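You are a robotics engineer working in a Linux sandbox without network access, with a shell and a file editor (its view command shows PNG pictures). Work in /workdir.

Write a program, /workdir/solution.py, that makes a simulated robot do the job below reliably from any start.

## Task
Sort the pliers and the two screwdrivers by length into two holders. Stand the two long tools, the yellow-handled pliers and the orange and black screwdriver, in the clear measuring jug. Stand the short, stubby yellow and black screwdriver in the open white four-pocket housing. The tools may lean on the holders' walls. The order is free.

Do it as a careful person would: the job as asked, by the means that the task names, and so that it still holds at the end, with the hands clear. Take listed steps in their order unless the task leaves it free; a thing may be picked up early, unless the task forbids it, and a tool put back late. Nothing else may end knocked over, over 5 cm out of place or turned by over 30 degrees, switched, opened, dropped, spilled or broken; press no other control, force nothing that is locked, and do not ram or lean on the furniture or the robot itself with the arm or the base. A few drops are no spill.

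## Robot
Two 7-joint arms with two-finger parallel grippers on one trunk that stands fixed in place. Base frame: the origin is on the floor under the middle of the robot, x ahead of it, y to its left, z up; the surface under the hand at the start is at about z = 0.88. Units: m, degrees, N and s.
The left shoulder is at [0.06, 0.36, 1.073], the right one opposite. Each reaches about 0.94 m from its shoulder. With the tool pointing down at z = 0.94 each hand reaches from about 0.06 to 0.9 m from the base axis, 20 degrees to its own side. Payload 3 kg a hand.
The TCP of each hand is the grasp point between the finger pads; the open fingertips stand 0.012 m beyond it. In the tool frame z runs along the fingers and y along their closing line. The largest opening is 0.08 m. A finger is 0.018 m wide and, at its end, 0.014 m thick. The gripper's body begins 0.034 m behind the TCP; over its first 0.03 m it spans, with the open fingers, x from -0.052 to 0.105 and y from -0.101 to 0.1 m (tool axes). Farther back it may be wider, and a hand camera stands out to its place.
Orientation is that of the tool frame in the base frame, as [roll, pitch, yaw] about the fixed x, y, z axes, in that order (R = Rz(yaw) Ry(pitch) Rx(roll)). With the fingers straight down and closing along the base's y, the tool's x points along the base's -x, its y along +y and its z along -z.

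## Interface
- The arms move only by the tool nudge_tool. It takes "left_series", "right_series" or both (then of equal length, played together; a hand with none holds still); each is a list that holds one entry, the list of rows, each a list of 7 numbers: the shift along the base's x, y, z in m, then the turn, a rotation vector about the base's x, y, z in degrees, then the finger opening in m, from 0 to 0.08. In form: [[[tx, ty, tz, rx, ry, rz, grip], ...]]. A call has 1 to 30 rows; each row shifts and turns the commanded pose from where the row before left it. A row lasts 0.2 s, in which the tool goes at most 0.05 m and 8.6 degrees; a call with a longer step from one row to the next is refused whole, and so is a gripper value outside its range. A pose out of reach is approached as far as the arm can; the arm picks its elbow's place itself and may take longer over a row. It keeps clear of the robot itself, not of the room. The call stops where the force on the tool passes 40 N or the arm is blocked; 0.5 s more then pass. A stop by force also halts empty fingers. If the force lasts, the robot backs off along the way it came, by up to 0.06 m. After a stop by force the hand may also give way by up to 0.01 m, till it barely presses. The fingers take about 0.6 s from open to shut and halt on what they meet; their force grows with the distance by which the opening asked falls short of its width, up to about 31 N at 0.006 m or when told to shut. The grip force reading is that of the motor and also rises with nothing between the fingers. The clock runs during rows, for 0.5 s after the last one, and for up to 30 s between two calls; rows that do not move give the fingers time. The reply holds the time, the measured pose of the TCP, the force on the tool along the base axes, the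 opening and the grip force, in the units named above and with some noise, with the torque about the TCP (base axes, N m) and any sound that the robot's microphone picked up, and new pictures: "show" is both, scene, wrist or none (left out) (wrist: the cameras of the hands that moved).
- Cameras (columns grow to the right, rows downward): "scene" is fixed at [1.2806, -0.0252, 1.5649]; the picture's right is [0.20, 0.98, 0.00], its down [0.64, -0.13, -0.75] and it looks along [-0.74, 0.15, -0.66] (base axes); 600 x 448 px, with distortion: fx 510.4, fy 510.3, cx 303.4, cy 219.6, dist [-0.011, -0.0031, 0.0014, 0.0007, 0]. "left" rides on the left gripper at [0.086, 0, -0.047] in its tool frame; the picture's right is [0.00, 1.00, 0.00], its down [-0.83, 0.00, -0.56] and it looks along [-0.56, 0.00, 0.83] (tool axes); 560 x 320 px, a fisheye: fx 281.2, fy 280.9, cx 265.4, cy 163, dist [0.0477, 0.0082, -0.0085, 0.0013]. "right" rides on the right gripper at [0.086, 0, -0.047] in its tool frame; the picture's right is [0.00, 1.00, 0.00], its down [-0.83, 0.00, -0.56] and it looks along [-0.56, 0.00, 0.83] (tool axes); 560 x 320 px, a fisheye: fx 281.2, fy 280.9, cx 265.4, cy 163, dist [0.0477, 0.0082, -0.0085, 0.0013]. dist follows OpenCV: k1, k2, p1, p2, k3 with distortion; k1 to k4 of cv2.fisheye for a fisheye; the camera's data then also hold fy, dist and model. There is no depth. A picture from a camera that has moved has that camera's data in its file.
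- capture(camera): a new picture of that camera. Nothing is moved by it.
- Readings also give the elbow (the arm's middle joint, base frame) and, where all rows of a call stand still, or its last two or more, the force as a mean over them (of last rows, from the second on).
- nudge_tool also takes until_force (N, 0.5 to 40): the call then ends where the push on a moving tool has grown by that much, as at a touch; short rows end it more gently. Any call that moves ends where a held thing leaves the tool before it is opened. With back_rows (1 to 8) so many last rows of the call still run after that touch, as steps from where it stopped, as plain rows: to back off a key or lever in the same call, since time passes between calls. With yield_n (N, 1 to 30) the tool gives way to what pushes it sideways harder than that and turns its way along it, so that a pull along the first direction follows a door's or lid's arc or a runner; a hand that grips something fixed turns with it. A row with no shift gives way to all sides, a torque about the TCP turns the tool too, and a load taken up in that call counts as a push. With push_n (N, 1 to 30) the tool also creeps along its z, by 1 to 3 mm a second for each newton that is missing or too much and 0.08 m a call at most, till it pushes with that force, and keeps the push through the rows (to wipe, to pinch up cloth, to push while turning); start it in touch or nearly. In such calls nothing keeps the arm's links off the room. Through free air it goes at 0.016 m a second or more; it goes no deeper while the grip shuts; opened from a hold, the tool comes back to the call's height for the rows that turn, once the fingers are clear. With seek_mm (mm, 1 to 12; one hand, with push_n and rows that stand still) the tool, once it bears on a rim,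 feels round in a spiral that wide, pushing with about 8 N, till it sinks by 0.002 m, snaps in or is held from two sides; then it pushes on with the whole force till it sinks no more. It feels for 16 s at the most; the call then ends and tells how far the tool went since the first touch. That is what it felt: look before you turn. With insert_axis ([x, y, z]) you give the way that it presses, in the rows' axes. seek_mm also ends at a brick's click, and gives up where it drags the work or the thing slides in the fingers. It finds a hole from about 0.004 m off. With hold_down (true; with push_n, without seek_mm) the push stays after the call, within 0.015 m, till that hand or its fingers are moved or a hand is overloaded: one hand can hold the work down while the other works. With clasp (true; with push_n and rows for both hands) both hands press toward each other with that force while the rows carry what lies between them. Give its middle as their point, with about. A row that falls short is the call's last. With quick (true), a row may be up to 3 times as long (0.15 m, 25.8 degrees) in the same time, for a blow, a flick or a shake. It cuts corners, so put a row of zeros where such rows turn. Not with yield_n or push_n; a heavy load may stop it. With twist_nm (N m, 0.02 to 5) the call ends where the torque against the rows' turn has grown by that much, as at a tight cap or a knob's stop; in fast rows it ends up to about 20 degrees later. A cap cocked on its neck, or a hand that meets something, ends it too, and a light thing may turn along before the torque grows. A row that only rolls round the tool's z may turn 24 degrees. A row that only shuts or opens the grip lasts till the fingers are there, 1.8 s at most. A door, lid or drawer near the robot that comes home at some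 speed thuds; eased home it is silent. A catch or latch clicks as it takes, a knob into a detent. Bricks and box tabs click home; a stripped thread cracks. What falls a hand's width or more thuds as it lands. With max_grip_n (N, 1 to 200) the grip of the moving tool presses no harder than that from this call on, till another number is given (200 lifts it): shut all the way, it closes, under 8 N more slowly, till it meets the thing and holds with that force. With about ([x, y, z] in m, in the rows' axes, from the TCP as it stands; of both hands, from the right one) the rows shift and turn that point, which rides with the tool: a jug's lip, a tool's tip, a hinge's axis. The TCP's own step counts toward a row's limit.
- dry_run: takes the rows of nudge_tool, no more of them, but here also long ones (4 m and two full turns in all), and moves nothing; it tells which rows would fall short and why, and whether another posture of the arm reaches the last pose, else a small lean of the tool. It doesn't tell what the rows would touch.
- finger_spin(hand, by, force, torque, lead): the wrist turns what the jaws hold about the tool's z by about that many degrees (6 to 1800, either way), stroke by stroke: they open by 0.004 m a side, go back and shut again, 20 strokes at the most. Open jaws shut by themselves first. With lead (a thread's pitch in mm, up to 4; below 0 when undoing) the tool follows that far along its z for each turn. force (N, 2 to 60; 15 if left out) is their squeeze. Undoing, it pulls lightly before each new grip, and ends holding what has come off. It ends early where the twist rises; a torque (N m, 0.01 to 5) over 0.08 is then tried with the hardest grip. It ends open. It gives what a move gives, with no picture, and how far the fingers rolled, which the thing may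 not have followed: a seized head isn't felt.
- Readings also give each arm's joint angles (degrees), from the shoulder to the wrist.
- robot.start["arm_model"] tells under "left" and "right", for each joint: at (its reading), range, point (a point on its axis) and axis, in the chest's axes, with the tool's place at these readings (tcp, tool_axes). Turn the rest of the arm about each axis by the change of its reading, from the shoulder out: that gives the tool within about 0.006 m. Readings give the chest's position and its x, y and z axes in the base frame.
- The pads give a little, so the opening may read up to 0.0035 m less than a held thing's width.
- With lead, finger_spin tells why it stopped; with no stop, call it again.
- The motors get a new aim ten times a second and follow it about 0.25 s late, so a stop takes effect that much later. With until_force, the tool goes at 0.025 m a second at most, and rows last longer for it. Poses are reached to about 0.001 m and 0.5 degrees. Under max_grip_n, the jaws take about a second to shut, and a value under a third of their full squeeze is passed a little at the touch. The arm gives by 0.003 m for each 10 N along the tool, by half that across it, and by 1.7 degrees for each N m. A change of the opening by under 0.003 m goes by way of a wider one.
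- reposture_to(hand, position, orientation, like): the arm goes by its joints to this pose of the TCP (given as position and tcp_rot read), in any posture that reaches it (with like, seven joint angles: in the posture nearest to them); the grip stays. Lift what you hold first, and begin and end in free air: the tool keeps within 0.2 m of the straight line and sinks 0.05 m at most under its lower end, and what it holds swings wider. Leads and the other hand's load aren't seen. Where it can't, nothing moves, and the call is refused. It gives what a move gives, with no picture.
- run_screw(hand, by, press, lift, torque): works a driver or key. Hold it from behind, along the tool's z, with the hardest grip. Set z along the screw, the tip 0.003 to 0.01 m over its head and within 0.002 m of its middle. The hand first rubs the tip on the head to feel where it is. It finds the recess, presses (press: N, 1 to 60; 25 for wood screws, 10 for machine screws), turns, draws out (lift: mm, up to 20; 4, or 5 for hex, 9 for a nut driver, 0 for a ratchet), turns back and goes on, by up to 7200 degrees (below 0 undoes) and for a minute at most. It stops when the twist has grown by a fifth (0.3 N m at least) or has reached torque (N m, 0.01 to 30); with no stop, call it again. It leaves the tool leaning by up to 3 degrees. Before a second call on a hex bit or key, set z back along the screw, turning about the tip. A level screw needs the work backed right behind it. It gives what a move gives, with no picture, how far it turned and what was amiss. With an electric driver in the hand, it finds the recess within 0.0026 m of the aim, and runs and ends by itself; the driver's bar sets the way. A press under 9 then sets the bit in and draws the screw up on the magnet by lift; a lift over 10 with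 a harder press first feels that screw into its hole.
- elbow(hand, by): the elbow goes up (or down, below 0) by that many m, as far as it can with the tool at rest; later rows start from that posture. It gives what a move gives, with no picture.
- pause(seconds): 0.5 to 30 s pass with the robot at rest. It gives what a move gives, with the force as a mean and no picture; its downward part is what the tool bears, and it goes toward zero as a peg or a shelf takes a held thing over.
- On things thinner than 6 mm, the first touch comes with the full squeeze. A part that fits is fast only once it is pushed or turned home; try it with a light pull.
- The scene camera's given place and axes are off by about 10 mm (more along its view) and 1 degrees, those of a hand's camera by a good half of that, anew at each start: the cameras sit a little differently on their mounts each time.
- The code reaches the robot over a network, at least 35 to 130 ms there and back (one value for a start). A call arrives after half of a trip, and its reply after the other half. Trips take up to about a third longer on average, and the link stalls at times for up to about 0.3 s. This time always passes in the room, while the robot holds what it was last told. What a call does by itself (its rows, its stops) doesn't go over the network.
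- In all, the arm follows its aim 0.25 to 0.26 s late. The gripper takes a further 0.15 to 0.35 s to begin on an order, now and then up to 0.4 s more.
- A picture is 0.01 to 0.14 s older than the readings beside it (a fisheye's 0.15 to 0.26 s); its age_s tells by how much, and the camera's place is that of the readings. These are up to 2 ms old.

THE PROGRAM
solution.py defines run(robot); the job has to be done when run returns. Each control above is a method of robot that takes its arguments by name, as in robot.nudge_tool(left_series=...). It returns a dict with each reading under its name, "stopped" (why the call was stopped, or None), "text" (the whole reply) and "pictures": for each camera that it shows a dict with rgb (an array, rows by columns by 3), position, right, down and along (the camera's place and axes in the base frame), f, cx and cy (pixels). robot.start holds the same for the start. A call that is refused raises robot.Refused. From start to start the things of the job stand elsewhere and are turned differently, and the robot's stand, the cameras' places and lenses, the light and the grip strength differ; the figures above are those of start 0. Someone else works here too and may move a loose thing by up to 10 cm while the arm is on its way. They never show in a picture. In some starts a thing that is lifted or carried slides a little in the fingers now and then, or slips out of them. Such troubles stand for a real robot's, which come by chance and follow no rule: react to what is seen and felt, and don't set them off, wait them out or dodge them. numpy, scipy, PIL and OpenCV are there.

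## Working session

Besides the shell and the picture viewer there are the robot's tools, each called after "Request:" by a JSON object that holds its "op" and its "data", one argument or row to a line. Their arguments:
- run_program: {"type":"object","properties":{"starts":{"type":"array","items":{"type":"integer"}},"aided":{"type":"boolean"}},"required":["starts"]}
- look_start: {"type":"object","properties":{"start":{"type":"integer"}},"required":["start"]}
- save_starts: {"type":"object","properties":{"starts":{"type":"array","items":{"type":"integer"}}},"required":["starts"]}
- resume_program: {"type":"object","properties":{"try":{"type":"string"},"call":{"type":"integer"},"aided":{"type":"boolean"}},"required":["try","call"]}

Start 0 reads:
time_s: 0.0
left_position: [0.4962, 0.2712, 1.1935]
left_tcp_rot: [180.0, 0.0, 180.0]
left_ft_force: [-0.3, 0.3, 0.5]
left_moment: [0.02, 0.0, 0.01]
left_grip_width: 0.0802
left_finger_force: 0.1
left_joint angles: [4.2, -21.0, 6.2, 122.6, 2.3, 78.3, 9.5]
left_elbow: [0.0224, 0.3556, 1.3967]
right_position: [0.6255, -0.1423, 1.1194]
right_tcp_rot: [-180.0, 0.0, 180.0]
right_ft_force: [0.6, 0.1, 0.0]
right_moment: [0.01, -0.05, 0.02]
right_grip_width: 0.0799
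right_finger_force: 0.0
right_joint angles: [16.3, 8.5, 5.1, 100.6, -0.8, 71.0, 21.6]
right_elbow: [0.1812, -0.3174, 1.3726]
chest position: [0.0, -0.0001, 1.0731]
chest axes: [[1.0, 0.0, 0.0], [0.0, 1.0, 0.0], [0.0, 0.0, 1.0]]
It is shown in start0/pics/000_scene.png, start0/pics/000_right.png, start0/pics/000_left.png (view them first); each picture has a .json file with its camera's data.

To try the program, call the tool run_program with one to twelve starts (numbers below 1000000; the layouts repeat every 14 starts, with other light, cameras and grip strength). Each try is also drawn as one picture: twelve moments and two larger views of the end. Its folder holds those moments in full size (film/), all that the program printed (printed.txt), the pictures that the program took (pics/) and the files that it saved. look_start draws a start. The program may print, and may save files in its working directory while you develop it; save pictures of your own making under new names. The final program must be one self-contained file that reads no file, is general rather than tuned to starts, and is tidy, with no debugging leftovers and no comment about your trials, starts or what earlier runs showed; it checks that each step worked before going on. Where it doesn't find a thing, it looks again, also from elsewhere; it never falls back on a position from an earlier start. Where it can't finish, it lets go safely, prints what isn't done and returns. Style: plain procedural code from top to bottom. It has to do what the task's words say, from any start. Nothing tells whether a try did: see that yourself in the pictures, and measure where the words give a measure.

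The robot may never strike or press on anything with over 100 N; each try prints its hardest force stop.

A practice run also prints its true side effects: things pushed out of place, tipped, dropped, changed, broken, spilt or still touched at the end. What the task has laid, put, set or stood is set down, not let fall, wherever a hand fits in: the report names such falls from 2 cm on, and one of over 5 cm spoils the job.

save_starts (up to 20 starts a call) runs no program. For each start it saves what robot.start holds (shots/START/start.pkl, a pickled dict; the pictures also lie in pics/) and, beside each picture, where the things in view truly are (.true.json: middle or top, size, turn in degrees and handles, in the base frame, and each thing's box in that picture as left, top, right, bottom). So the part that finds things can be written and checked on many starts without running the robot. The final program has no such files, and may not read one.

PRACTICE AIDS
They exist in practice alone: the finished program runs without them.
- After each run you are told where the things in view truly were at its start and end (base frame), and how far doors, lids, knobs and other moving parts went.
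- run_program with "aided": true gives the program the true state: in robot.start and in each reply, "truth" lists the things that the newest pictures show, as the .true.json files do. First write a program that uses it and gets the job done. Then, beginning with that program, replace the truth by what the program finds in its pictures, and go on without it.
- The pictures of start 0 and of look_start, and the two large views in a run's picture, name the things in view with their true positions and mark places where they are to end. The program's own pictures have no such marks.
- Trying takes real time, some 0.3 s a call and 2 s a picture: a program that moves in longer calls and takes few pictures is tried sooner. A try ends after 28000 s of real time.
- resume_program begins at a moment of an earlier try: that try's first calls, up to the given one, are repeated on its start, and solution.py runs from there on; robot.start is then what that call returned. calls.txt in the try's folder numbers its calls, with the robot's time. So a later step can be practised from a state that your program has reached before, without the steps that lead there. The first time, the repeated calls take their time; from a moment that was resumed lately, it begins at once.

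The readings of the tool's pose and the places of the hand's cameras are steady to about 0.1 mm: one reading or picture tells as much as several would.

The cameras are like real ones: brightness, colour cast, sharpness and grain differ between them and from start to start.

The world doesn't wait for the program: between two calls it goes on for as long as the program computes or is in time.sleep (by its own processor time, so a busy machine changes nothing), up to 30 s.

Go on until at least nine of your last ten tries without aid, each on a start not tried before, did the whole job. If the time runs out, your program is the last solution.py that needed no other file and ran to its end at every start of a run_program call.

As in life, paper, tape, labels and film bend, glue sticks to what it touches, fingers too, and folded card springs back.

```bash
cd /workdir; ls -laR . | head -50; cat start0/pics/*.json; nproc; free -g; python3 -c "import sys,numpy,scipy,cv2;print(sys.version,numpy.__version__,scipy.__version__,cv2.__version__)"; pip list 2>/dev/null
```

```text
.:
total 16
drwxr-xr-x  4 agent agent 4096 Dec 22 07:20 .
drwxr-xr-x 22 root  root  4096 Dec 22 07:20 ..
drwxr-xr-x  2 agent agent 4096 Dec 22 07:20 pics
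drwxr-xr-x  3 agent agent 4096 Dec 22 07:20 start0

./pics:
total 8
drwxr-xr-x 2 agent agent 4096 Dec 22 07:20 .
drwxr-xr-x 4 agent agent 4096 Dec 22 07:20 ..

./start0:
total 12
drwxr-xr-x 3 agent agent 4096 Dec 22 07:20 .
drwxr-xr-x 4 agent agent 4096 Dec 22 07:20 ..
drwxr-xr-x 2 agent agent 4096 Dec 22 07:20 pics

./start0/pics:
total 828
drwxr-xr-x 2 agent agent   4096 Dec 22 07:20 .
drwxr-xr-x 3 agent agent   4096 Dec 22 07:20 ..
-rw-r--r-- 1 agent agent    270 Jan  1  1970 000_left.json
-rw-r--r-- 1 agent agent 238174 Jan  1  1970 000_left.png
-rw-r--r-- 1 agent agent    273 Jan  1  1970 000_right.json
-rw-r--r-- 1 agent agent 230127 Jan  1  1970 000_right.png
-rw-r--r-- 1 agent agent    276 Jan  1  1970 000_scene.json
-rw-r--r-- 1 agent agent 350424 Jan  1  1970 000_scene.png
{"position": [0.41, 0.2714, 1.2402], "right": [0.0004, 1.0, 0.0002], "down": [0.8267, -0.0004, 0.5625], "along": [0.5625, -0.0001, -0.8267], "f": 281.2, "cx": 265.4, "cy": 163.0, "fy": 280.9, "dist": [0.0477, 0.0082, -0.0085, 0.0013], "model": "fisheye", "age_s": 0.188}{"position": [0.5389, -0.1419, 1.1669], "right": [0.0008, 1.0, 0.0001], "down": [0.8267, -0.0006, 0.5626], "along": [0.5626, -0.0003, -0.8267], "f": 281.2, "cx": 265.4, "cy": 163.0, "fy": 280.9, "dist": [0.0477, 0.0082, -0.0085, 0.0013], "model": "fisheye", "age_s": 0.222}{"position": [1.2806, -0.0252, 1.5649], "right": [0.1998, 0.9798, 0.0], "down": [0.6429, -0.1311, -0.7546], "along": [-0.7394, 0.1508, -0.6561], "f": 510.4, "cx": 303.4, "cy": 219.6, "fy": 510.3, "dist": [-0.011, -0.0031, 0.0014, 0.0007, 0], "model": "radial", "age_s": 0.097}2
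               total        used        free      shared  buff/cache   available
Mem:               3           0           3           0           0           3
Swap:              0           0           0
3.13.15 (main, Aug  5 2026, 12:25:43) [GCC 15.3.0] 2.3.5 1.16.1 4.12.0
```

View /workdir/start0/pics/000_scene.png

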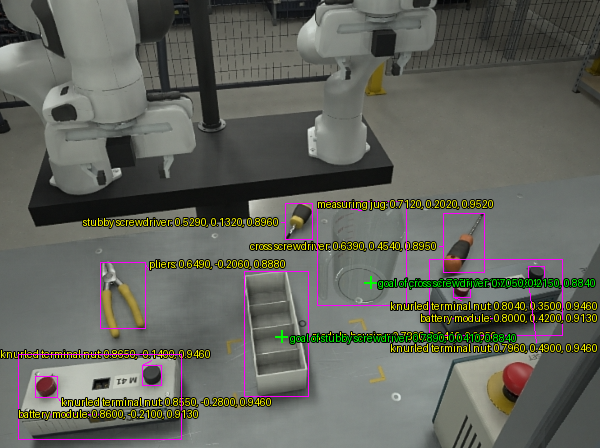

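View /workdir/start0/pics/000_right.png

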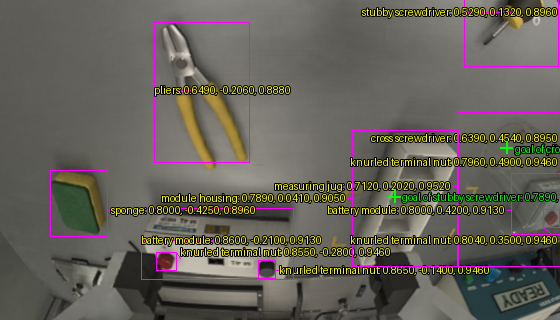

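View /workdir/start0/pics/000_left.png

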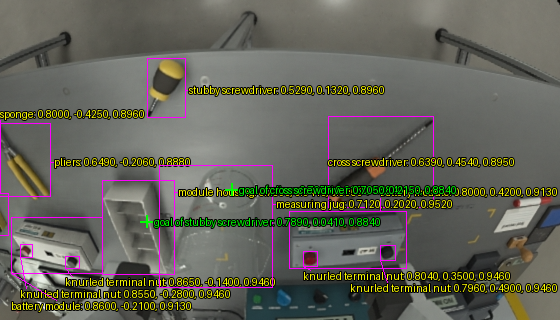

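Request:
{"op": "save_starts", "data": {
  "starts": [0,1,2,3,4,5,6,7,8,9,10,11,12,13,14,15,16,17,18,19]
}}

```text
shots/0: start.pkl, pics/000_scene.true.json, pics/000_right.true.json, pics/000_left.true.json
shots/1: start.pkl, pics/000_scene.true.json, pics/000_right.true.json, pics/000_left.true.json
shots/2: start.pkl, pics/000_scene.true.json, pics/000_right.true.json, pics/000_left.true.json
shots/3: start.pkl, pics/000_scene.true.json, pics/000_right.true.json, pics/000_left.true.json
shots/4: start.pkl, pics/000_scene.true.json, pics/000_right.true.json, pics/000_left.true.json
shots/5: start.pkl, pics/000_scene.true.json, pics/000_right.true.json, pics/000_left.true.json
shots/6: start.pkl, pics/000_scene.true.json, pics/000_right.true.json, pics/000_left.true.json
shots/7: start.pkl, pics/000_scene.true.json, pics/000_right.true.json, pics/000_left.true.json
shots/8: start.pkl, pics/000_scene.true.json, pics/000_right.true.json, pics/000_left.true.json
shots/9: start.pkl, pics/000_scene.true.json, pics/000_right.true.json, pics/000_left.true.json
shots/10: start.pkl, pics/000_scene.true.json, pics/000_right.true.json, pics/000_left.true.json
shots/11: start.pkl, pics/000_scene.true.json, pics/000_right.true.json, pics/000_left.true.json
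shots/12: start.pkl, pics/000_scene.true.json, pics/000_right.true.json, pics/000_left.true.json
shots/13: start.pkl, pics/000_scene.true.json, pics/000_right.true.json, pics/000_left.true.json
shots/14: start.pkl, pics/000_scene.true.json, pics/000_right.true.json, pics/000_left.true.json
shots/15: start.pkl, pics/000_scene.true.json, pics/000_right.true.json, pics/000_left.true.json
shots/16: start.pkl, pics/000_scene.true.json, pics/000_right.true.json, pics/000_left.true.json
shots/17: start.pkl, pics/000_scene.true.json, pics/000_right.true.json, pics/000_left.true.json
shots/18: start.pkl, pics/000_scene.true.json, pics/000_right.true.json, pics/000_left.true.json
shots/19: start.pkl, pics/000_scene.true.json, pics/000_right.true.json, pics/000_left.true.json
```

```bash
cd /workdir; ls -R shots/0; cat shots/0/pics/000_scene.true.json; echo; python3 -c "
import pickle
s=pickle.load(open('shots/0/start.pkl','rb'))
for k,v in s.items():
    if k!='pictures': print(k, v)
for k,v in s['pictures'].items():
    print(k,{a:(b if a!='rgb' else b.shape) for a,b in v.items()})
"
```

```text
shots/0:
pics
start.pkl

shots/0/pics:
000_left.json
000_left.png
000_left.true.json
000_right.json
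000_right.png
000_right.true.json
000_scene.json
000_scene.png
000_scene.true.json
{"time_s": 0.0, "things": [{"name": "pliers", "centre": [0.649, -0.206, 0.888], "size": [0.173, 0.04, 0.016], "yaw": -163.0, "tilt": 1, "foot_top_z": [0.878, 0.897], "handles": [[0.69, -0.202, 0.887]], "box": [100, 262, 145, 328]}, {"name": "jug", "top": [0.705, 0.215, 0.884], "size": [0.072, 0.072], "yaw": -63.0}, {"name": "cross screwdriver", "centre": [0.639, 0.454, 0.895], "size": [0.204, 0.034, 0.031], "yaw": 136.0, "tilt": 0, "foot_top_z": [0.88, 0.911], "handles": [[0.679, 0.415, 0.895]], "box": [443, 213, 484, 272]}, {"name": "stubby screwdriver", "centre": [0.529, 0.132, 0.896], "size": [0.095, 0.036, 0.033], "yaw": -35.0, "tilt": 0, "foot_top_z": [0.88, 0.913], "handles": [[0.508, 0.147, 0.896]], "box": [285, 203, 312, 239]}, {"name": "housing", "top": [0.789, 0.041, 0.884], "size": [0.194, 0.068], "yaw": 178.0}, {"name": "knurled terminal nut", "centre": [0.865, -0.14, 0.946], "size": [0.023, 0.023, 0.014], "yaw": -94.0, "tilt": 0, "foot_top_z": [0.939, 0.953], "box": [142, 365, 161, 385]}, {"name": "knurled terminal nut", "centre": [0.855, -0.28, 0.946], "size": [0.023, 0.023, 0.014], "yaw": -94.0, "tilt": 0, "foot_top_z": [0.939, 0.953], "box": [35, 376, 57, 397]}, {"name": "battery module", "centre": [0.86, -0.21, 0.913], "size": [0.2, 0.074, 0.066], "yaw": -94.0, "tilt": 0, "foot_top_z": [0.88, 0.946], "box": [18, 354, 181, 439]}, {"name": "measuring jug", "centre": [0.712, 0.202, 0.952], "size": [0.173, 0.12, 0.145], "yaw": -63.0, "tilt": 0, "foot_top_z": [0.88, 1.025], "handles": [[0.748, 0.13, 0.96]], "box": [317, 201, 406, 305]}, {"name": "module housing", "centre": [0.789, 0.041, 0.905], "size": [0.2, 0.074, 0.05], "yaw": 178.0, "tilt": 0, "foot_top_z": [0.88, 0.93], "box":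 [244, 271, 308, 396]}, {"name": "sponge", "centre": [0.8, -0.425, 0.896], "corners": [[0.751, -0.447, 0.883], [0.839, -0.462, 0.883], [0.849, -0.403, 0.897], [0.761, -0.388, 0.909]], "top_z": 0.912}, {"name": "knurled terminal nut", "centre": [0.804, 0.35, 0.946], "size": [0.023, 0.023, 0.014], "yaw": -87.0, "tilt": 0, "foot_top_z": [0.939, 0.953], "box": [453, 281, 470, 297]}, {"name": "battery module", "centre": [0.8, 0.42, 0.913], "size": [0.2, 0.074, 0.066], "yaw": -87.0, "tilt": 0, "foot_top_z": [0.88, 0.946], "box": [429, 259, 562, 335]}, {"name": "knurled terminal nut", "centre": [0.796, 0.49, 0.946], "size": [0.023, 0.023, 0.014], "yaw": -87.0, "tilt": 0, "foot_top_z": [0.939, 0.953], "box": [528, 266, 544, 281]}]}
stopped None
text time_s: 0.0
left_position: [0.4962, 0.2712, 1.1935]
left_tcp_rot: [180.0, 0.0, 180.0]
left_ft_force: [-0.3, 0.3, 0.5]
left_moment: [0.02, 0.0, 0.01]
left_grip_width: 0.0802
left_finger_force: 0.1
left_joint angles: [4.2, -21.0, 6.2, 122.6, 2.3, 78.3, 9.5]
left_elbow: [0.0224, 0.3556, 1.3967]
right_position: [0.6255, -0.1423, 1.1194]
right_tcp_rot: [-180.0, 0.0, 180.0]
right_ft_force: [0.6, 0.1, 0.0]
right_moment: [0.01, -0.05, 0.02]
right_grip_width: 0.0799
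right_finger_force: 0.0
right_joint angles: [16.3, 8.5, 5.1, 100.6, -0.8, 71.0, 21.6]
right_elbow: [0.1812, -0.3174, 1.3726]
chest position: [0.0, -0.0001, 1.0731]
chest axes: [[1.0, 0.0, 0.0], [0.0, 1.0, 0.0], [0.0, 0.0, 1.0]]
time_s 0.0
left_position [0.4962, 0.2712, 1.1935]
left_tcp_rot [180.0, 0.0, 180.0]
left_ft_force [-0.3, 0.3, 0.5]
left_moment [0.02, 0.0, 0.01]
left_grip_width 0.0802
left_finger_force 0.1
left_joint angles [4.2, -21.0, 6.2, 122.6, 2.3, 78.3, 9.5]
left_elbow [0.0224, 0.3556, 1.3967]
right_position [0.6255, -0.1423, 1.1194]
right_tcp_rot [-180.0, 0.0, 180.0]
right_ft_force [0.6, 0.1, 0.0]
right_moment [0.01, -0.05, 0.02]
right_grip_width 0.0799
right_finger_force 0.0
right_joint angles [16.3, 8.5, 5.1, 100.6, -0.8, 71.0, 21.6]
right_elbow [0.1812, -0.3174, 1.3726]
chest position [0.0, -0.0001, 1.0731]
chest axes [[1.0, 0.0, 0.0], [0.0, 1.0, 0.0], [0.0, 0.0, 1.0]]
arm_model {'left': {'at': [4.2, -21.02, 6.19, 122.6, 2.26, 78.32, 9.53], 'range': [[-164.0, 164.0], [-99.0, 99.0], [-164.0, 164.0], [6.0, 174.0], [-164.0, 164.0], [-33.0, 179.0], [-209.0, 119.0]], 'point': [[0.06, 0.36, 0.0], [0.06, 0.36, 0.0], [-0.0531, 0.3683, 0.295], [0.0227, 0.3538, 0.3244], [0.4094, 0.2857, 0.3274], [0.4094, 0.2857, 0.3274], [0.4962, 0.2711, 0.2204]], 'axis': [[0.0, 0.0, -1.0], [0.0733, 0.9973, 0.0], [0.3578, -0.0263, -0.9334], [0.1732, 0.9841, 0.0386], [-0.9658, 0.162, 0.2025], [0.1654, 0.9862, 0.0], [0.0, 0.0, 1.0]], 'slides': [False, False, False, False, False, False, False], 'tcp': [0.4962, 0.2711, 0.1204], 'tool_axes': [[-1.0, -0.0001, 0.0], [-0.0001, 1.0, 0.0], [0.0, 0.0, -1.0]]}, 'right': {'at': [16.32, 8.45, 5.05, 100.57, -0.78, 71.01, 21.57], 'range': [[-164.0, 164.0], [-99.0, 99.0], [-164.0, 164.0], [6.0, 174.0], [-164.0, 164.0], [-33.0, 179.0], [-209.0, 119.0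]], 'point': [[0.06, -0.36, 0.0], [0.06, -0.36, 0.0], [0.1046, -0.3469, 0.3126], [0.1805, -0.3171, 0.3005], [0.5436, -0.1748, 0.2535], [0.5436, -0.1748, 0.2535], [0.6254, -0.1425, 0.1465]], 'axis': [[0.0, 0.0, 1.0], [-0.281, 0.9597, 0.0], [0.141, 0.0413, 0.9891], [-0.3635, 0.9315, 0.0129], [0.8793, 0.3477, -0.3254], [-0.3677, 0.93, 0.0], [0.0, 0.0, -1.0]], 'slides': [False, False, False, False, False, False, False], 'tcp': [0.6254, -0.1424, 0.0465], 'tool_axes': [[-1.0, 0.0, 0.0], [0.0, 1.0, 0.0], [0.0, 0.0, -1.0]]}}
scene {'position': array([ 1.2806, -0.0252,  1.5649]), 'right': array([0.1998, 0.9798, 0.    ]), 'down': array([ 0.6429, -0.1311, -0.7546]), 'along': array([-0.7394,  0.1508, -0.6561]), 'f': 510.4, 'cx': 303.4, 'cy': 219.6, 'fy': 510.3, 'dist': array([-0.011 , -0.0031,  0.0014,  0.0007,  0.    ]), 'model': 'radial', 'age_s': 0.097, 'rgb': (448, 600, 3)}
right {'position': array([ 0.5389, -0.1419,  1.1669]), 'right': array([8.e-04, 1.e+00, 1.e-04]), 'down': array([ 8.267e-01, -6.000e-04,  5.626e-01]), 'along': array([ 5.626e-01, -3.000e-04, -8.267e-01]), 'f': 281.2, 'cx': 265.4, 'cy': 163.0, 'fy': 280.9, 'dist': array([ 0.0477,  0.0082, -0.0085,  0.0013]), 'model': 'fisheye', 'age_s': 0.222, 'rgb': (320, 560, 3)}
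left {'position': array([0.41  , 0.2714, 1.2402]), 'right': array([4.e-04, 1.e+00, 2.e-04]), 'down': array([ 8.267e-01, -4.000e-04,  5.625e-01]), 'along': array([ 5.625e-01, -1.000e-04, -8.267e-01]), 'f': 281.2, 'cx': 265.4, 'cy': 163.0, 'fy': 280.9, 'dist': array([ 0.0477,  0.0082, -0.0085,  0.0013]), 'model': 'fisheye', 'age_s': 0.188, 'rgb': (320, 560, 3)}
```

```bash
cd /workdir; mkdir -p dev; cat > dev/tab.py <<'E'
import json,pickle,sys,glob
import numpy as np
for s in map(int,sys.argv[1:]):
    T={}
    for c in ['scene','left','right']:
        for t in json.load(open(f'shots/{s}/pics/000_{c}.true.json'))['things']:
            T.setdefault(t['name'],t)
    st=pickle.load(open(f'shots/{s}/start.pkl','rb'))
    print('==',s,st['left_position'],st['right_position'],st['chest position'],st['pictures']['scene']['position'], sorted(T))
    for n in ['pliers','cross screwdriver','stubby screwdriver','measuring jug','jug','module housing']:
        t=T.get(n)
        if t: print('   ',n,t.get('centre',t.get('top')),t['size'],t['yaw'],t.get('tilt'),t.get('foot_top_z'),t.get('handles'))
E
python3 dev/tab.py 0 1 2 3 4 5 6 7 8 9 10 11 12 13 14 15
python3 - <<'E'
import cv2,numpy as np
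for k,rng in enumerate([range(0,6),range(6,12),range(12,18)]):
    ims=[cv2.imread(f'/workdir/shots/{s}/pics/000_scene.png') for s in rng]
    cv2.imwrite(f'/workdir/dev/m{k}.png',np.vstack([np.hstack(ims[:3]),np.hstack(ims[3:])]))
E
```

```text
== 0 [0.4962, 0.2712, 1.1935] [0.6255, -0.1423, 1.1194] [0.0, -0.0001, 1.0731] [ 1.2806 -0.0252  1.5649] ['battery module', 'cross screwdriver', 'housing', 'jug', 'knurled terminal nut', 'measuring jug', 'module housing', 'pliers', 'sponge', 'stubby screwdriver']
    pliers [0.649, -0.206, 0.888] [0.173, 0.04, 0.016] -163.0 1 [0.878, 0.897] [[0.69, -0.202, 0.887]]
    cross screwdriver [0.639, 0.454, 0.895] [0.204, 0.034, 0.031] 136.0 0 [0.88, 0.911] [[0.679, 0.415, 0.895]]
    stubby screwdriver [0.529, 0.132, 0.896] [0.095, 0.036, 0.033] -35.0 0 [0.88, 0.913] [[0.508, 0.147, 0.896]]
    measuring jug [0.712, 0.202, 0.952] [0.173, 0.12, 0.145] -63.0 0 [0.88, 1.025] [[0.748, 0.13, 0.96]]
    jug [0.705, 0.215, 0.884] [0.072, 0.072] -63.0 None None None
    module housing [0.789, 0.041, 0.905] [0.2, 0.074, 0.05] 178.0 0 [0.88, 0.93] None
== 1 [0.5582, 0.2731, 1.1826] [0.5291, -0.1881, 1.1571] [-0.0, -0.0, 1.0732] [ 1.0648 -0.0126  1.7034] ['battery module', 'cross screwdriver', 'housing', 'jug', 'knurled terminal nut', 'measuring jug', 'module housing', 'pliers', 'stubby screwdriver']
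    pliers [0.565, -0.123, 0.888] [0.173, 0.04, 0.016] -110.0 1 [0.878, 0.897] [[0.585, -0.088, 0.887]]
    cross screwdriver [0.575, 0.291, 0.895] [0.204, 0.034, 0.031] -3.0 0 [0.88, 0.911] [[0.519, 0.294, 0.895]]
    stubby screwdriver [0.556, 0.12, 0.896] [0.095, 0.036, 0.033] -29.0 0 [0.88, 0.913] [[0.533, 0.132, 0.896]]
    measuring jug [0.77, 0.115, 0.952] [0.173, 0.12, 0.145] 90.0 0 [0.88, 1.025] [[0.77, 0.195, 0.96]]
    jug [0.77, 0.1, 0.884] [0.072, 0.072] 90.0 None None None
    module housing [0.742, -0.088, 0.905] [0.2, 0.074, 0.05] 127.0 0 [0.88, 0.93] None
== 2 [0.603, 0.2405, 1.0994] [0.5351, -0.2097, 1.1669] [0.0002, -0.0002, 1.0729] [ 1.2264 -0.1261  1.678 ] ['battery module', 'cross screwdriver', 'housing', 'jug', 'knurled terminal nut', 'measuring jug', 'pliers', 'stubby screwdriver']
    pliers [0.688, -0.216, 0.888] [0.173, 0.04, 0.016] -114.0 1 [0.878, 0.897] [[0.711, -0.183, 0.887]]
    cross screwdriver [0.61, 0.308, 0.895] [0.204, 0.034, 0.031] 104.0 0 [0.88, 0.911] [[0.623, 0.253, 0.895]]
    stubby screwdriver [0.663, 0.149, 0.896] [0.095, 0.036, 0.033] -17.0 0 [0.88, 0.913] [[0.638, 0.157, 0.896]]
    measuring jug [0.82, 0.115, 0.952] [0.173, 0.12, 0.145] 90.0 0 [0.88, 1.025] [[0.82, 0.195, 0.96]]
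    jug [0.82, 0.1, 0.884] [0.072, 0.072] 90.0 None None None
== 3 [0.5811, 0.3705, 1.1646] [0.6133, -0.18, 1.1031] [0.0001, -0.0001, 1.073] [ 1.0346 -0.7585  1.8865] ['battery module', 'cross screwdriver', 'jug', 'knurled terminal nut', 'measuring jug', 'module housing', 'pliers', 'sponge', 'stubby screwdriver']
    pliers [0.666, -0.25, 0.888] [0.173, 0.04, 0.016] 145.0 1 [0.878, 0.897] [[0.694, -0.279, 0.887]]
    cross screwdriver [0.674, 0.38, 0.895] [0.204, 0.034, 0.031] -10.0 0 [0.88, 0.911] [[0.618, 0.39, 0.895]]
    stubby screwdriver [0.644, 0.157, 0.896] [0.095, 0.036, 0.033] 19.0 0 [0.88, 0.913] [[0.619, 0.149, 0.896]]
    measuring jug [0.923, 0.195, 0.952] [0.173, 0.12, 0.145] 154.0 0 [0.88, 1.025] [[0.851, 0.231, 0.96]]
    jug [0.936, 0.188, 0.884] [0.072, 0.072] 154.0 None None None
    module housing [0.829, 0.032, 0.905] [0.2, 0.074, 0.05] 177.0 0 [0.88, 0.93] None
== 4 [0.5577, 0.2305, 1.1199] [0.6724, -0.1631, 1.1309] [-0.0001, 0.0001, 1.073] [0.8892 0.6349 1.598 ] ['battery module', 'cross screwdriver', 'hex key', 'housing', 'jug', 'knurled terminal nut', 'measuring jug', 'module housing', 'pliers', 'sponge', 'stubby screwdriver']
    pliers [0.618, -0.169, 0.888] [0.173, 0.04, 0.016] 90.0 1 [0.878, 0.897] [[0.61, -0.209, 0.887]]
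    cross screwdriver [0.577, 0.367, 0.895] [0.204, 0.034, 0.031] -24.0 0 [0.88, 0.911] [[0.525, 0.39, 0.895]]
    stubby screwdriver [0.566, 0.041, 0.896] [0.095, 0.036, 0.033] 176.0 0 [0.88, 0.913] [[0.592, 0.039, 0.896]]
    measuring jug [0.776, 0.134, 0.952] [0.173, 0.12, 0.145] 42.0 0 [0.88, 1.025] [[0.835, 0.188, 0.96]]
    jug [0.765, 0.124, 0.884] [0.072, 0.072] 42.0 None None None
    module housing [0.735, -0.104, 0.905] [0.2, 0.074, 0.05] -72.0 0 [0.88, 0.93] None
== 5 [0.5344, 0.4309, 1.1937] [0.6164, -0.0865, 1.2049] [0.0002, -0.0002, 1.073] [ 1.0165 -0.2261  1.633 ] ['battery module', 'cross screwdriver', 'housing', 'jug', 'knurled terminal nut', 'measuring jug', 'module housing', 'pliers', 'stubby screwdriver']
    pliers [0.508, -0.065, 0.888] [0.173, 0.04, 0.016] -130.0 1 [0.878, 0.897] [[0.539, -0.038, 0.887]]
    cross screwdriver [0.545, 0.419, 0.895] [0.204, 0.034, 0.031] -8.0 0 [0.88, 0.911] [[0.489, 0.427, 0.895]]
    stubby screwdriver [0.468, 0.146, 0.896] [0.095, 0.036, 0.033] -12.0 0 [0.88, 0.913] [[0.443, 0.152, 0.896]]
    measuring jug [0.693, 0.128, 0.952] [0.173, 0.12, 0.145] -4.0 0 [0.88, 1.025] [[0.773, 0.123, 0.96]]
    jug [0.678, 0.129, 0.884] [0.072, 0.072] -4.0 None None None
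    module housing [0.755, -0.005, 0.905] [0.2, 0.074, 0.05] -176.0 0 [0.88, 0.93] None
== 6 [0.5198, 0.2297, 1.1587] [0.5475, -0.3273, 1.1555] [0.0, 0.0001, 1.073] [0.9035 0.8947 1.7694] ['battery module', 'cross screwdriver', 'housing', 'jug', 'knurled terminal nut', 'measuring jug', 'module housing', 'pliers', 'sponge', 'stubby screwdriver']
    pliers [0.578, -0.327, 0.888] [0.173, 0.04, 0.016] 132.0 1 [0.878, 0.897] [[0.599, -0.363, 0.887]]
    cross screwdriver [0.58, 0.28, 0.895] [0.204, 0.034, 0.031] 53.0 0 [0.88, 0.911] [[0.546, 0.235, 0.895]]
    stubby screwdriver [0.512, -0.059, 0.896] [0.095, 0.036, 0.033] 63.0 0 [0.88, 0.913] [[0.5, -0.082, 0.896]]
    measuring jug [0.801, 0.098, 0.952] [0.173, 0.12, 0.145] -42.0 0 [0.88, 1.025] [[0.86, 0.044, 0.96]]
    jug [0.79, 0.108, 0.884] [0.072, 0.072] -42.0 None None None
    module housing [0.731, -0.113, 0.905] [0.2, 0.074, 0.05] 170.0 0 [0.88, 0.93] None
== 7 [0.6075, 0.2816, 1.1845] [0.6345, -0.2404, 1.105] [-0.0, -0.0001, 1.073] [ 1.1288 -0.3892  1.5564] ['battery module', 'cross screwdriver', 'hex key', 'housing', 'jug', 'knurled terminal nut', 'measuring jug', 'module housing', 'pliers', 'reset button', 'sponge', 'stubby screwdriver']
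    pliers [0.648, -0.255, 0.888] [0.173, 0.04, 0.016] 138.0 1 [0.878, 0.897] [[0.672, -0.288, 0.887]]
    cross screwdriver [0.598, 0.326, 0.895] [0.204, 0.034, 0.031] -102.0 0 [0.88, 0.911] [[0.609, 0.382, 0.895]]
    stubby screwdriver [0.482, 0.088, 0.896] [0.095, 0.036, 0.033] 111.0 0 [0.88, 0.913] [[0.491, 0.064, 0.896]]
    measuring jug [0.772, 0.13, 0.952] [0.173, 0.12, 0.145] -113.0 0 [0.88, 1.025] [[0.741, 0.056, 0.96]]
    jug [0.778, 0.143, 0.884] [0.072, 0.072] -113.0 None None None
    module housing [0.811, -0.057, 0.905] [0.2, 0.074, 0.05] 11.0 0 [0.88, 0.93] None
== 8 [0.6312, 0.274, 1.1949] [0.6236, -0.2462, 1.1685] [-0.0, 0.0001, 1.0728] [ 1.2325 -0.115   1.7551] ['battery module', 'cross screwdriver', 'housing', 'jug', 'knurled terminal nut', 'measuring jug', 'module housing', 'pliers', 'reset button', 'sponge', 'stubby screwdriver', 'test range dial']
    pliers [0.66, -0.362, 0.888] [0.173, 0.04, 0.016] -134.0 1 [0.878, 0.897] [[0.693, -0.338, 0.887]]
    cross screwdriver [0.57, 0.288, 0.895] [0.204, 0.034, 0.031] 0.0 0 [0.88, 0.911] [[0.513, 0.288, 0.895]]
    stubby screwdriver [0.566, -0.013, 0.896] [0.095, 0.036, 0.033] -150.0 0 [0.88, 0.913] [[0.588, 0.0, 0.896]]
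    measuring jug [0.716, 0.106, 0.952] [0.173, 0.12, 0.145] 107.0 0 [0.88, 1.025] [[0.692, 0.183, 0.96]]
    jug [0.72, 0.092, 0.884] [0.072, 0.072] 107.0 None None None
    module housing [0.847, -0.108, 0.905] [0.2, 0.074, 0.05] -14.0 0 [0.88, 0.93] None
== 9 [0.5497, 0.2291, 1.1517] [0.5812, -0.252, 1.1292] [-0.0001, 0.0, 1.073] [ 1.1711 -0.1363  1.5661] ['battery module', 'cross screwdriver', 'housing', 'jug', 'knurled terminal nut', 'measuring jug', 'module housing', 'pliers', 'probe switch', 'reset button', 'sponge', 'stubby screwdriver']
    pliers [0.602, -0.236, 0.888] [0.173, 0.04, 0.016] 7.0 1 [0.878, 0.897] [[0.561, -0.234, 0.887]]
    cross screwdriver [0.474, 0.242, 0.895] [0.204, 0.034, 0.031] 77.0 0 [0.88, 0.911] [[0.461, 0.187, 0.895]]
    stubby screwdriver [0.502, -0.07, 0.896] [0.095, 0.036, 0.033] 47.0 0 [0.88, 0.913] [[0.484, -0.089, 0.896]]
    measuring jug [0.838, 0.167, 0.952] [0.173, 0.12, 0.145] 92.0 0 [0.88, 1.025] [[0.836, 0.247, 0.96]]
    jug [0.839, 0.152, 0.884] [0.072, 0.072] 92.0 None None None
    module housing [0.739, -0.04, 0.905] [0.2, 0.074, 0.05] -152.0 0 [0.88, 0.93] None
== 10 [0.4993, 0.2827, 1.0969] [0.5971, -0.1446, 1.1004] [-0.0001, 0.0001, 1.073] [0.8979 0.6126 1.6162] ['battery module', 'cross screwdriver', 'housing', 'jug', 'knurled terminal nut', 'measuring jug', 'module housing', 'pliers', 'sponge', 'stubby screwdriver']
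    pliers [0.561, -0.111, 0.888] [0.173, 0.04, 0.016] -60.0 1 [0.878, 0.897] [[0.547, -0.073, 0.887]]
    cross screwdriver [0.589, 0.338, 0.895] [0.204, 0.034, 0.031] 146.0 0 [0.88, 0.911] [[0.636, 0.307, 0.895]]
    stubby screwdriver [0.492, 0.118, 0.896] [0.095, 0.036, 0.033] -115.0 0 [0.88, 0.913] [[0.503, 0.142, 0.896]]
    measuring jug [0.642, 0.11, 0.952] [0.173, 0.12, 0.145] -84.0 0 [0.88, 1.025] [[0.65, 0.03, 0.96]]
    jug [0.641, 0.124, 0.884] [0.072, 0.072] -84.0 None None None
    module housing [0.85, 0.072, 0.905] [0.2, 0.074, 0.05] -79.0 0 [0.88, 0.93] None
== 11 [0.6053, 0.2641, 1.1679] [0.5567, -0.287, 1.0968] [0.0, 0.0, 1.0729] [ 0.815  -0.5056  1.6897] ['battery module', 'cross screwdriver', 'housing', 'jug', 'knurled terminal nut', 'measuring jug', 'module housing', 'pliers', 'probe switch', 'reset button', 'sponge', 'stubby screwdriver']
    pliers [0.613, -0.321, 0.888] [0.173, 0.04, 0.016] 7.0 1 [0.878, 0.897] [[0.572, -0.319, 0.887]]
    cross screwdriver [0.554, 0.278, 0.895] [0.204, 0.034, 0.031] 106.0 0 [0.88, 0.911] [[0.569, 0.224, 0.895]]
    stubby screwdriver [0.573, -0.026, 0.896] [0.095, 0.036, 0.033] 62.0 0 [0.88, 0.913] [[0.561, -0.049, 0.896]]
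    measuring jug [0.77, 0.165, 0.952] [0.173, 0.12, 0.145] 90.0 0 [0.88, 1.025] [[0.77, 0.245, 0.96]]
    jug [0.77, 0.15, 0.884] [0.072, 0.072] 90.0 None None None
    module housing [0.745, -0.025, 0.905] [0.2, 0.074, 0.05] -156.0 0 [0.88, 0.93] None
== 12 [0.4836, 0.1794, 1.1747] [0.5119, -0.1397, 1.134] [-0.0, 0.0003, 1.073] [1.0154 0.5137 1.9658] ['battery module', 'cross screwdriver', 'housing', 'jug', 'knurled terminal nut', 'measuring jug', 'module housing', 'pliers', 'stubby screwdriver']
    pliers [0.68, -0.234, 0.888] [0.173, 0.04, 0.016] 172.0 1 [0.878, 0.897] [[0.719, -0.248, 0.887]]
    cross screwdriver [0.549, 0.184, 0.895] [0.204, 0.034, 0.031] -148.0 0 [0.88, 0.911] [[0.597, 0.214, 0.895]]
    stubby screwdriver [0.59, 0.049, 0.896] [0.095, 0.036, 0.033] -41.0 0 [0.88, 0.913] [[0.57, 0.066, 0.896]]
    measuring jug [0.825, 0.179, 0.952] [0.173, 0.12, 0.145] 3.0 0 [0.88, 1.025] [[0.905, 0.183, 0.96]]
    jug [0.81, 0.178, 0.884] [0.072, 0.072] 3.0 None None None
    module housing [0.732, -0.033, 0.905] [0.2, 0.074, 0.05] 74.0 0 [0.88, 0.93] None
== 13 [0.4406, 0.2726, 1.1585] [0.5533, -0.155, 1.1244] [0.0, 0.0002, 1.0729] [0.7179 0.7133 1.6194] ['battery module', 'cross screwdriver', 'housing', 'jug', 'knurled terminal nut', 'module housing', 'pliers', 'stubby screwdriver']
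    pliers [0.648, -0.144, 0.888] [0.173, 0.04, 0.016] 79.0 1 [0.878, 0.897] [[0.632, -0.182, 0.887]]
    cross screwdriver [0.646, 0.358, 0.895] [0.204, 0.034, 0.031] -101.0 0 [0.88, 0.911] [[0.656, 0.414, 0.895]]
    stubby screwdriver [0.604, 0.182, 0.896] [0.095, 0.036, 0.033] 48.0 0 [0.88, 0.913] [[0.587, 0.163, 0.896]]
    jug [0.889, 0.148, 0.884] [0.072, 0.072] -14.0 None None None
    module housing [0.75, -0.07, 0.905] [0.2, 0.074, 0.05] 90.0 0 [0.88, 0.93] None
== 14 [0.5211, 0.3925, 1.1716] [0.6675, -0.1511, 1.0977] [-0.0001, 0.0001, 1.0728] [1.0563 0.5375 1.6841] ['battery module', 'cross screwdriver', 'hex key', 'housing', 'jug', 'knurled terminal nut', 'measuring jug', 'module housing', 'pliers', 'sponge', 'stubby screwdriver']
    pliers [0.649, -0.206, 0.888] [0.173, 0.04, 0.016] -163.0 1 [0.878, 0.897] [[0.69, -0.202, 0.887]]
    cross screwdriver [0.639, 0.454, 0.895] [0.204, 0.034, 0.031] 136.0 0 [0.88, 0.911] [[0.679, 0.415, 0.895]]
    stubby screwdriver [0.529, 0.132, 0.896] [0.095, 0.036, 0.033] -35.0 0 [0.88, 0.913] [[0.508, 0.147, 0.896]]
    measuring jug [0.712, 0.202, 0.952] [0.173, 0.12, 0.145] -63.0 0 [0.88, 1.025] [[0.748, 0.13, 0.96]]
    jug [0.705, 0.215, 0.884] [0.072, 0.072] -63.0 None None None
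    module housing [0.789, 0.041, 0.905] [0.2, 0.074, 0.05] 178.0 0 [0.88, 0.93] None
== 15 [0.5966, 0.3516, 1.1978] [0.5573, -0.1261, 1.1102] [0.0001, 0.0001, 1.0731] [1.0761 0.0723 1.7127] ['battery module', 'cross screwdriver', 'housing', 'jug', 'knurled terminal nut', 'measuring jug', 'module housing', 'pliers', 'stubby screwdriver']
    pliers [0.565, -0.123, 0.888] [0.173, 0.04, 0.016] -110.0 1 [0.878, 0.897] [[0.585, -0.088, 0.887]]
    cross screwdriver [0.575, 0.291, 0.895] [0.204, 0.034, 0.031] -3.0 0 [0.88, 0.911] [[0.519, 0.294, 0.895]]
    stubby screwdriver [0.556, 0.12, 0.896] [0.095, 0.036, 0.033] -29.0 0 [0.88, 0.913] [[0.533, 0.132, 0.896]]
    measuring jug [0.77, 0.115, 0.952] [0.173, 0.12, 0.145] 90.0 0 [0.88, 1.025] [[0.77, 0.195, 0.96]]
    jug [0.77, 0.1, 0.884] [0.072, 0.072] 90.0 None None None
    module housing [0.742, -0.088, 0.905] [0.2, 0.074, 0.05] 127.0 0 [0.88, 0.93] None
```

View /workdir/dev/m0.png

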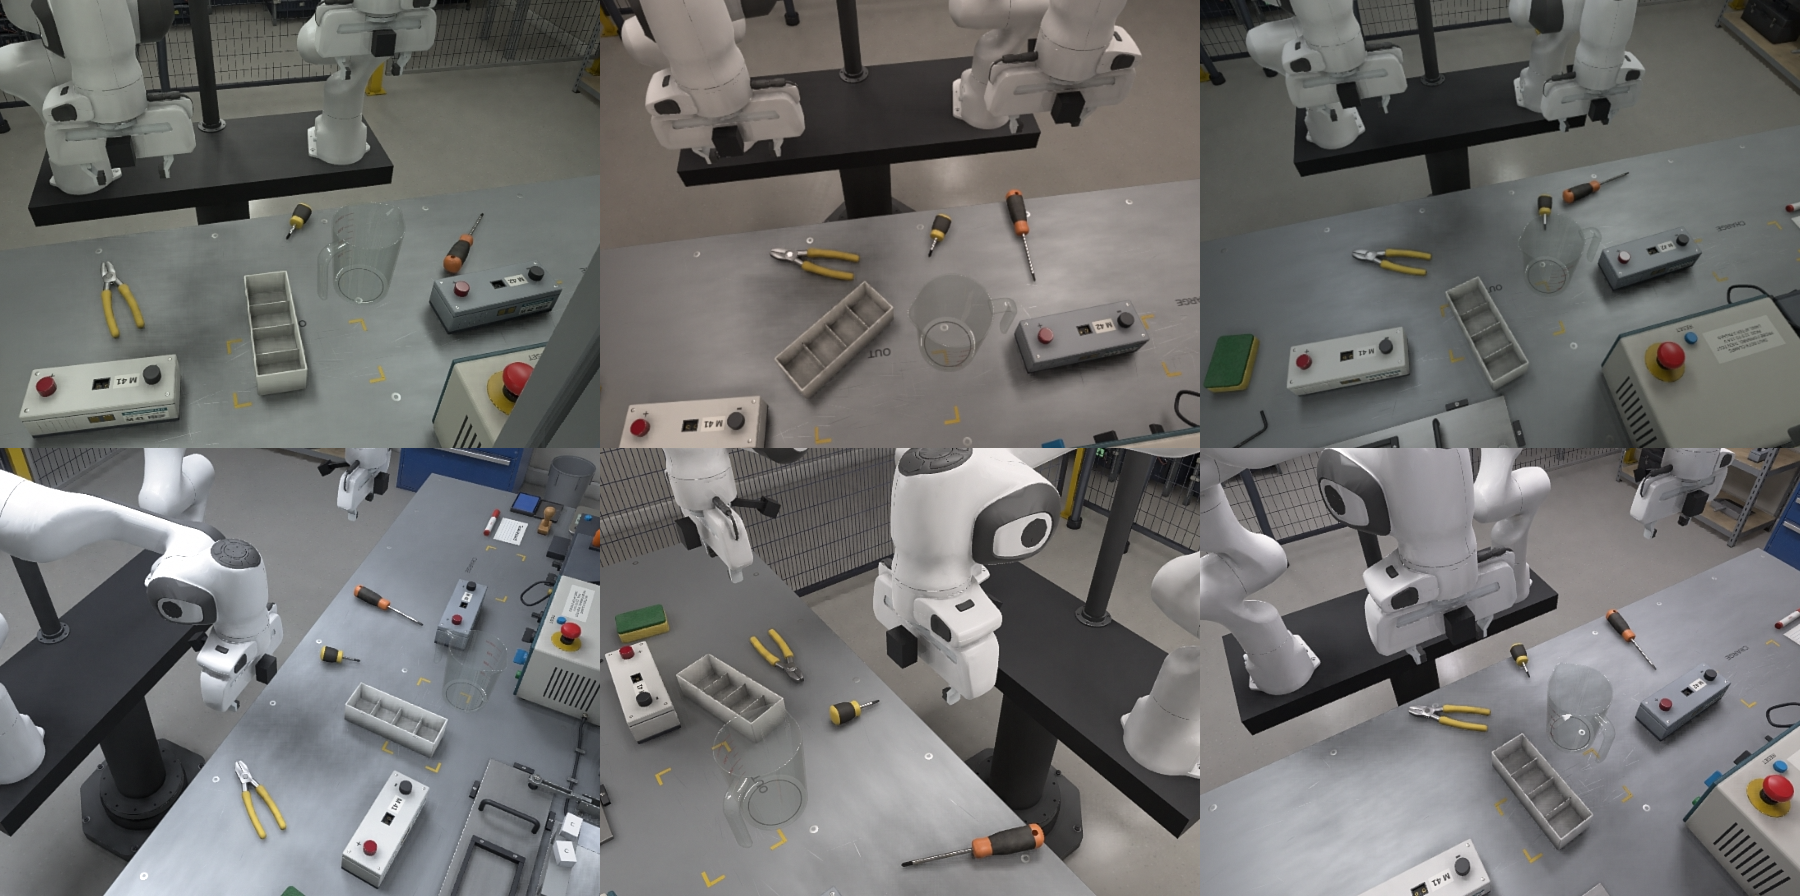

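View /workdir/dev/m1.png

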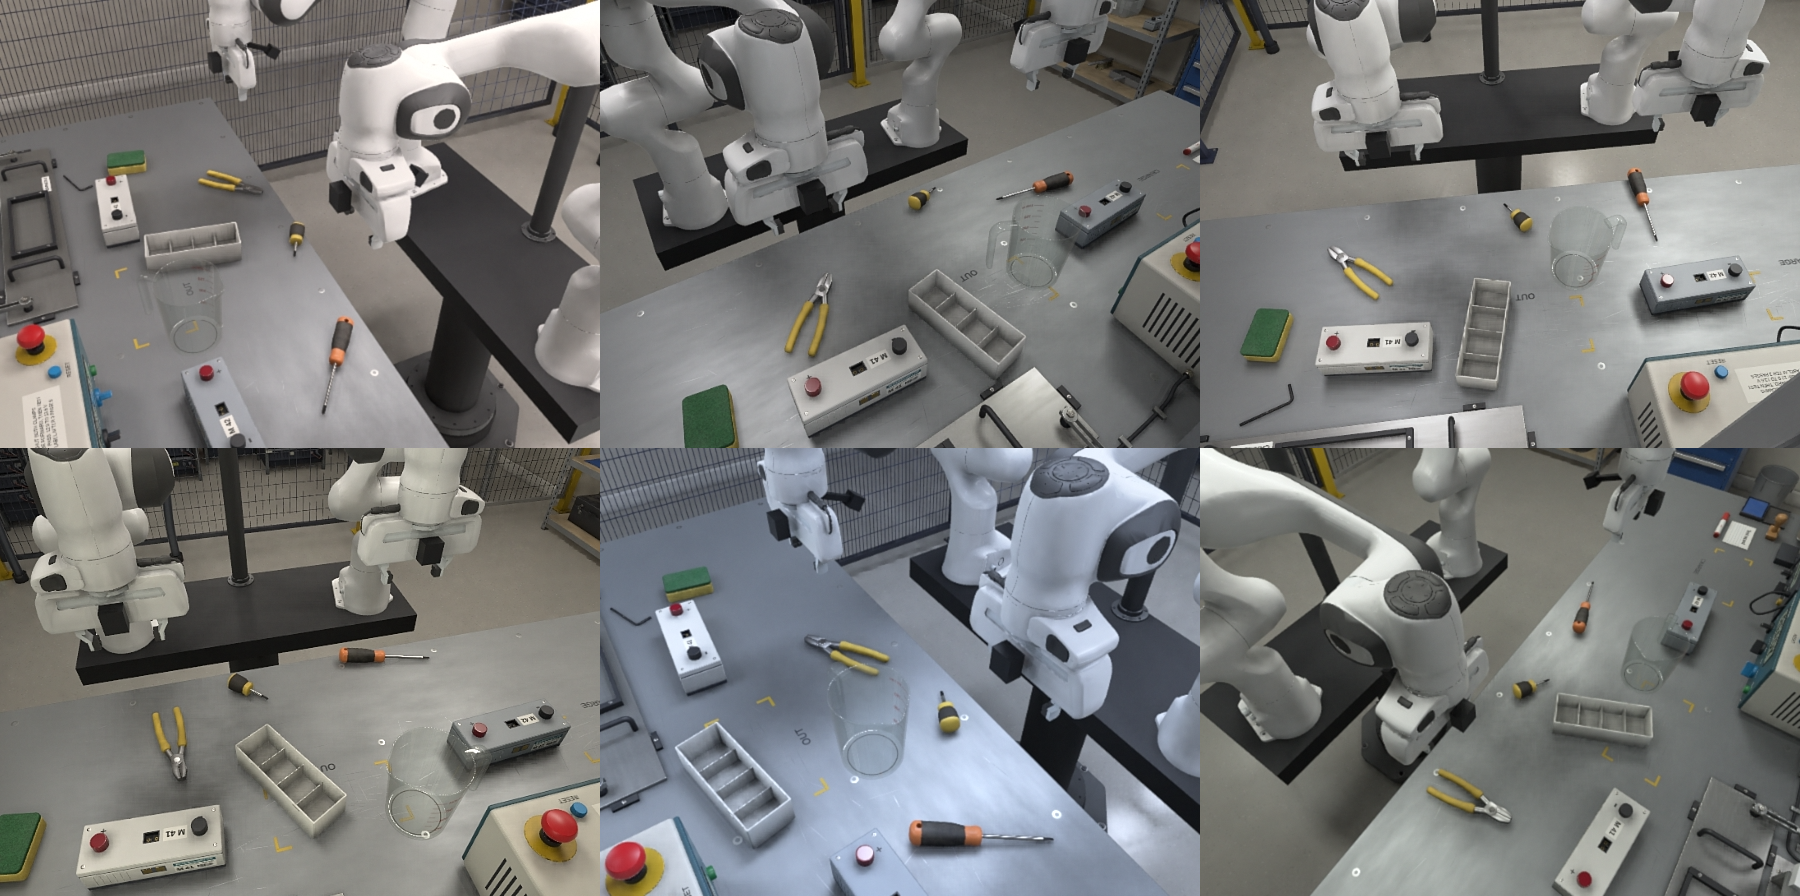

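```bash
cd /workdir; python3 - <<'E'
import cv2,numpy as np
rows=[]
for s in range(0,12,3):
    rows.append(np.hstack([cv2.imread(f'/workdir/shots/{k}/pics/000_left.png') for k in range(s,s+3)]))
cv2.imwrite('dev/m0.png',np.vstack(rows))
rows=[]
for s in range(0,12,3):
    rows.append(np.hstack([cv2.imread(f'/workdir/shots/{k}/pics/000_right.png') for k in range(s,s+3)]))
cv2.imwrite('dev/m1.png',np.vstack(rows))
E
```

```text
(no output)
```

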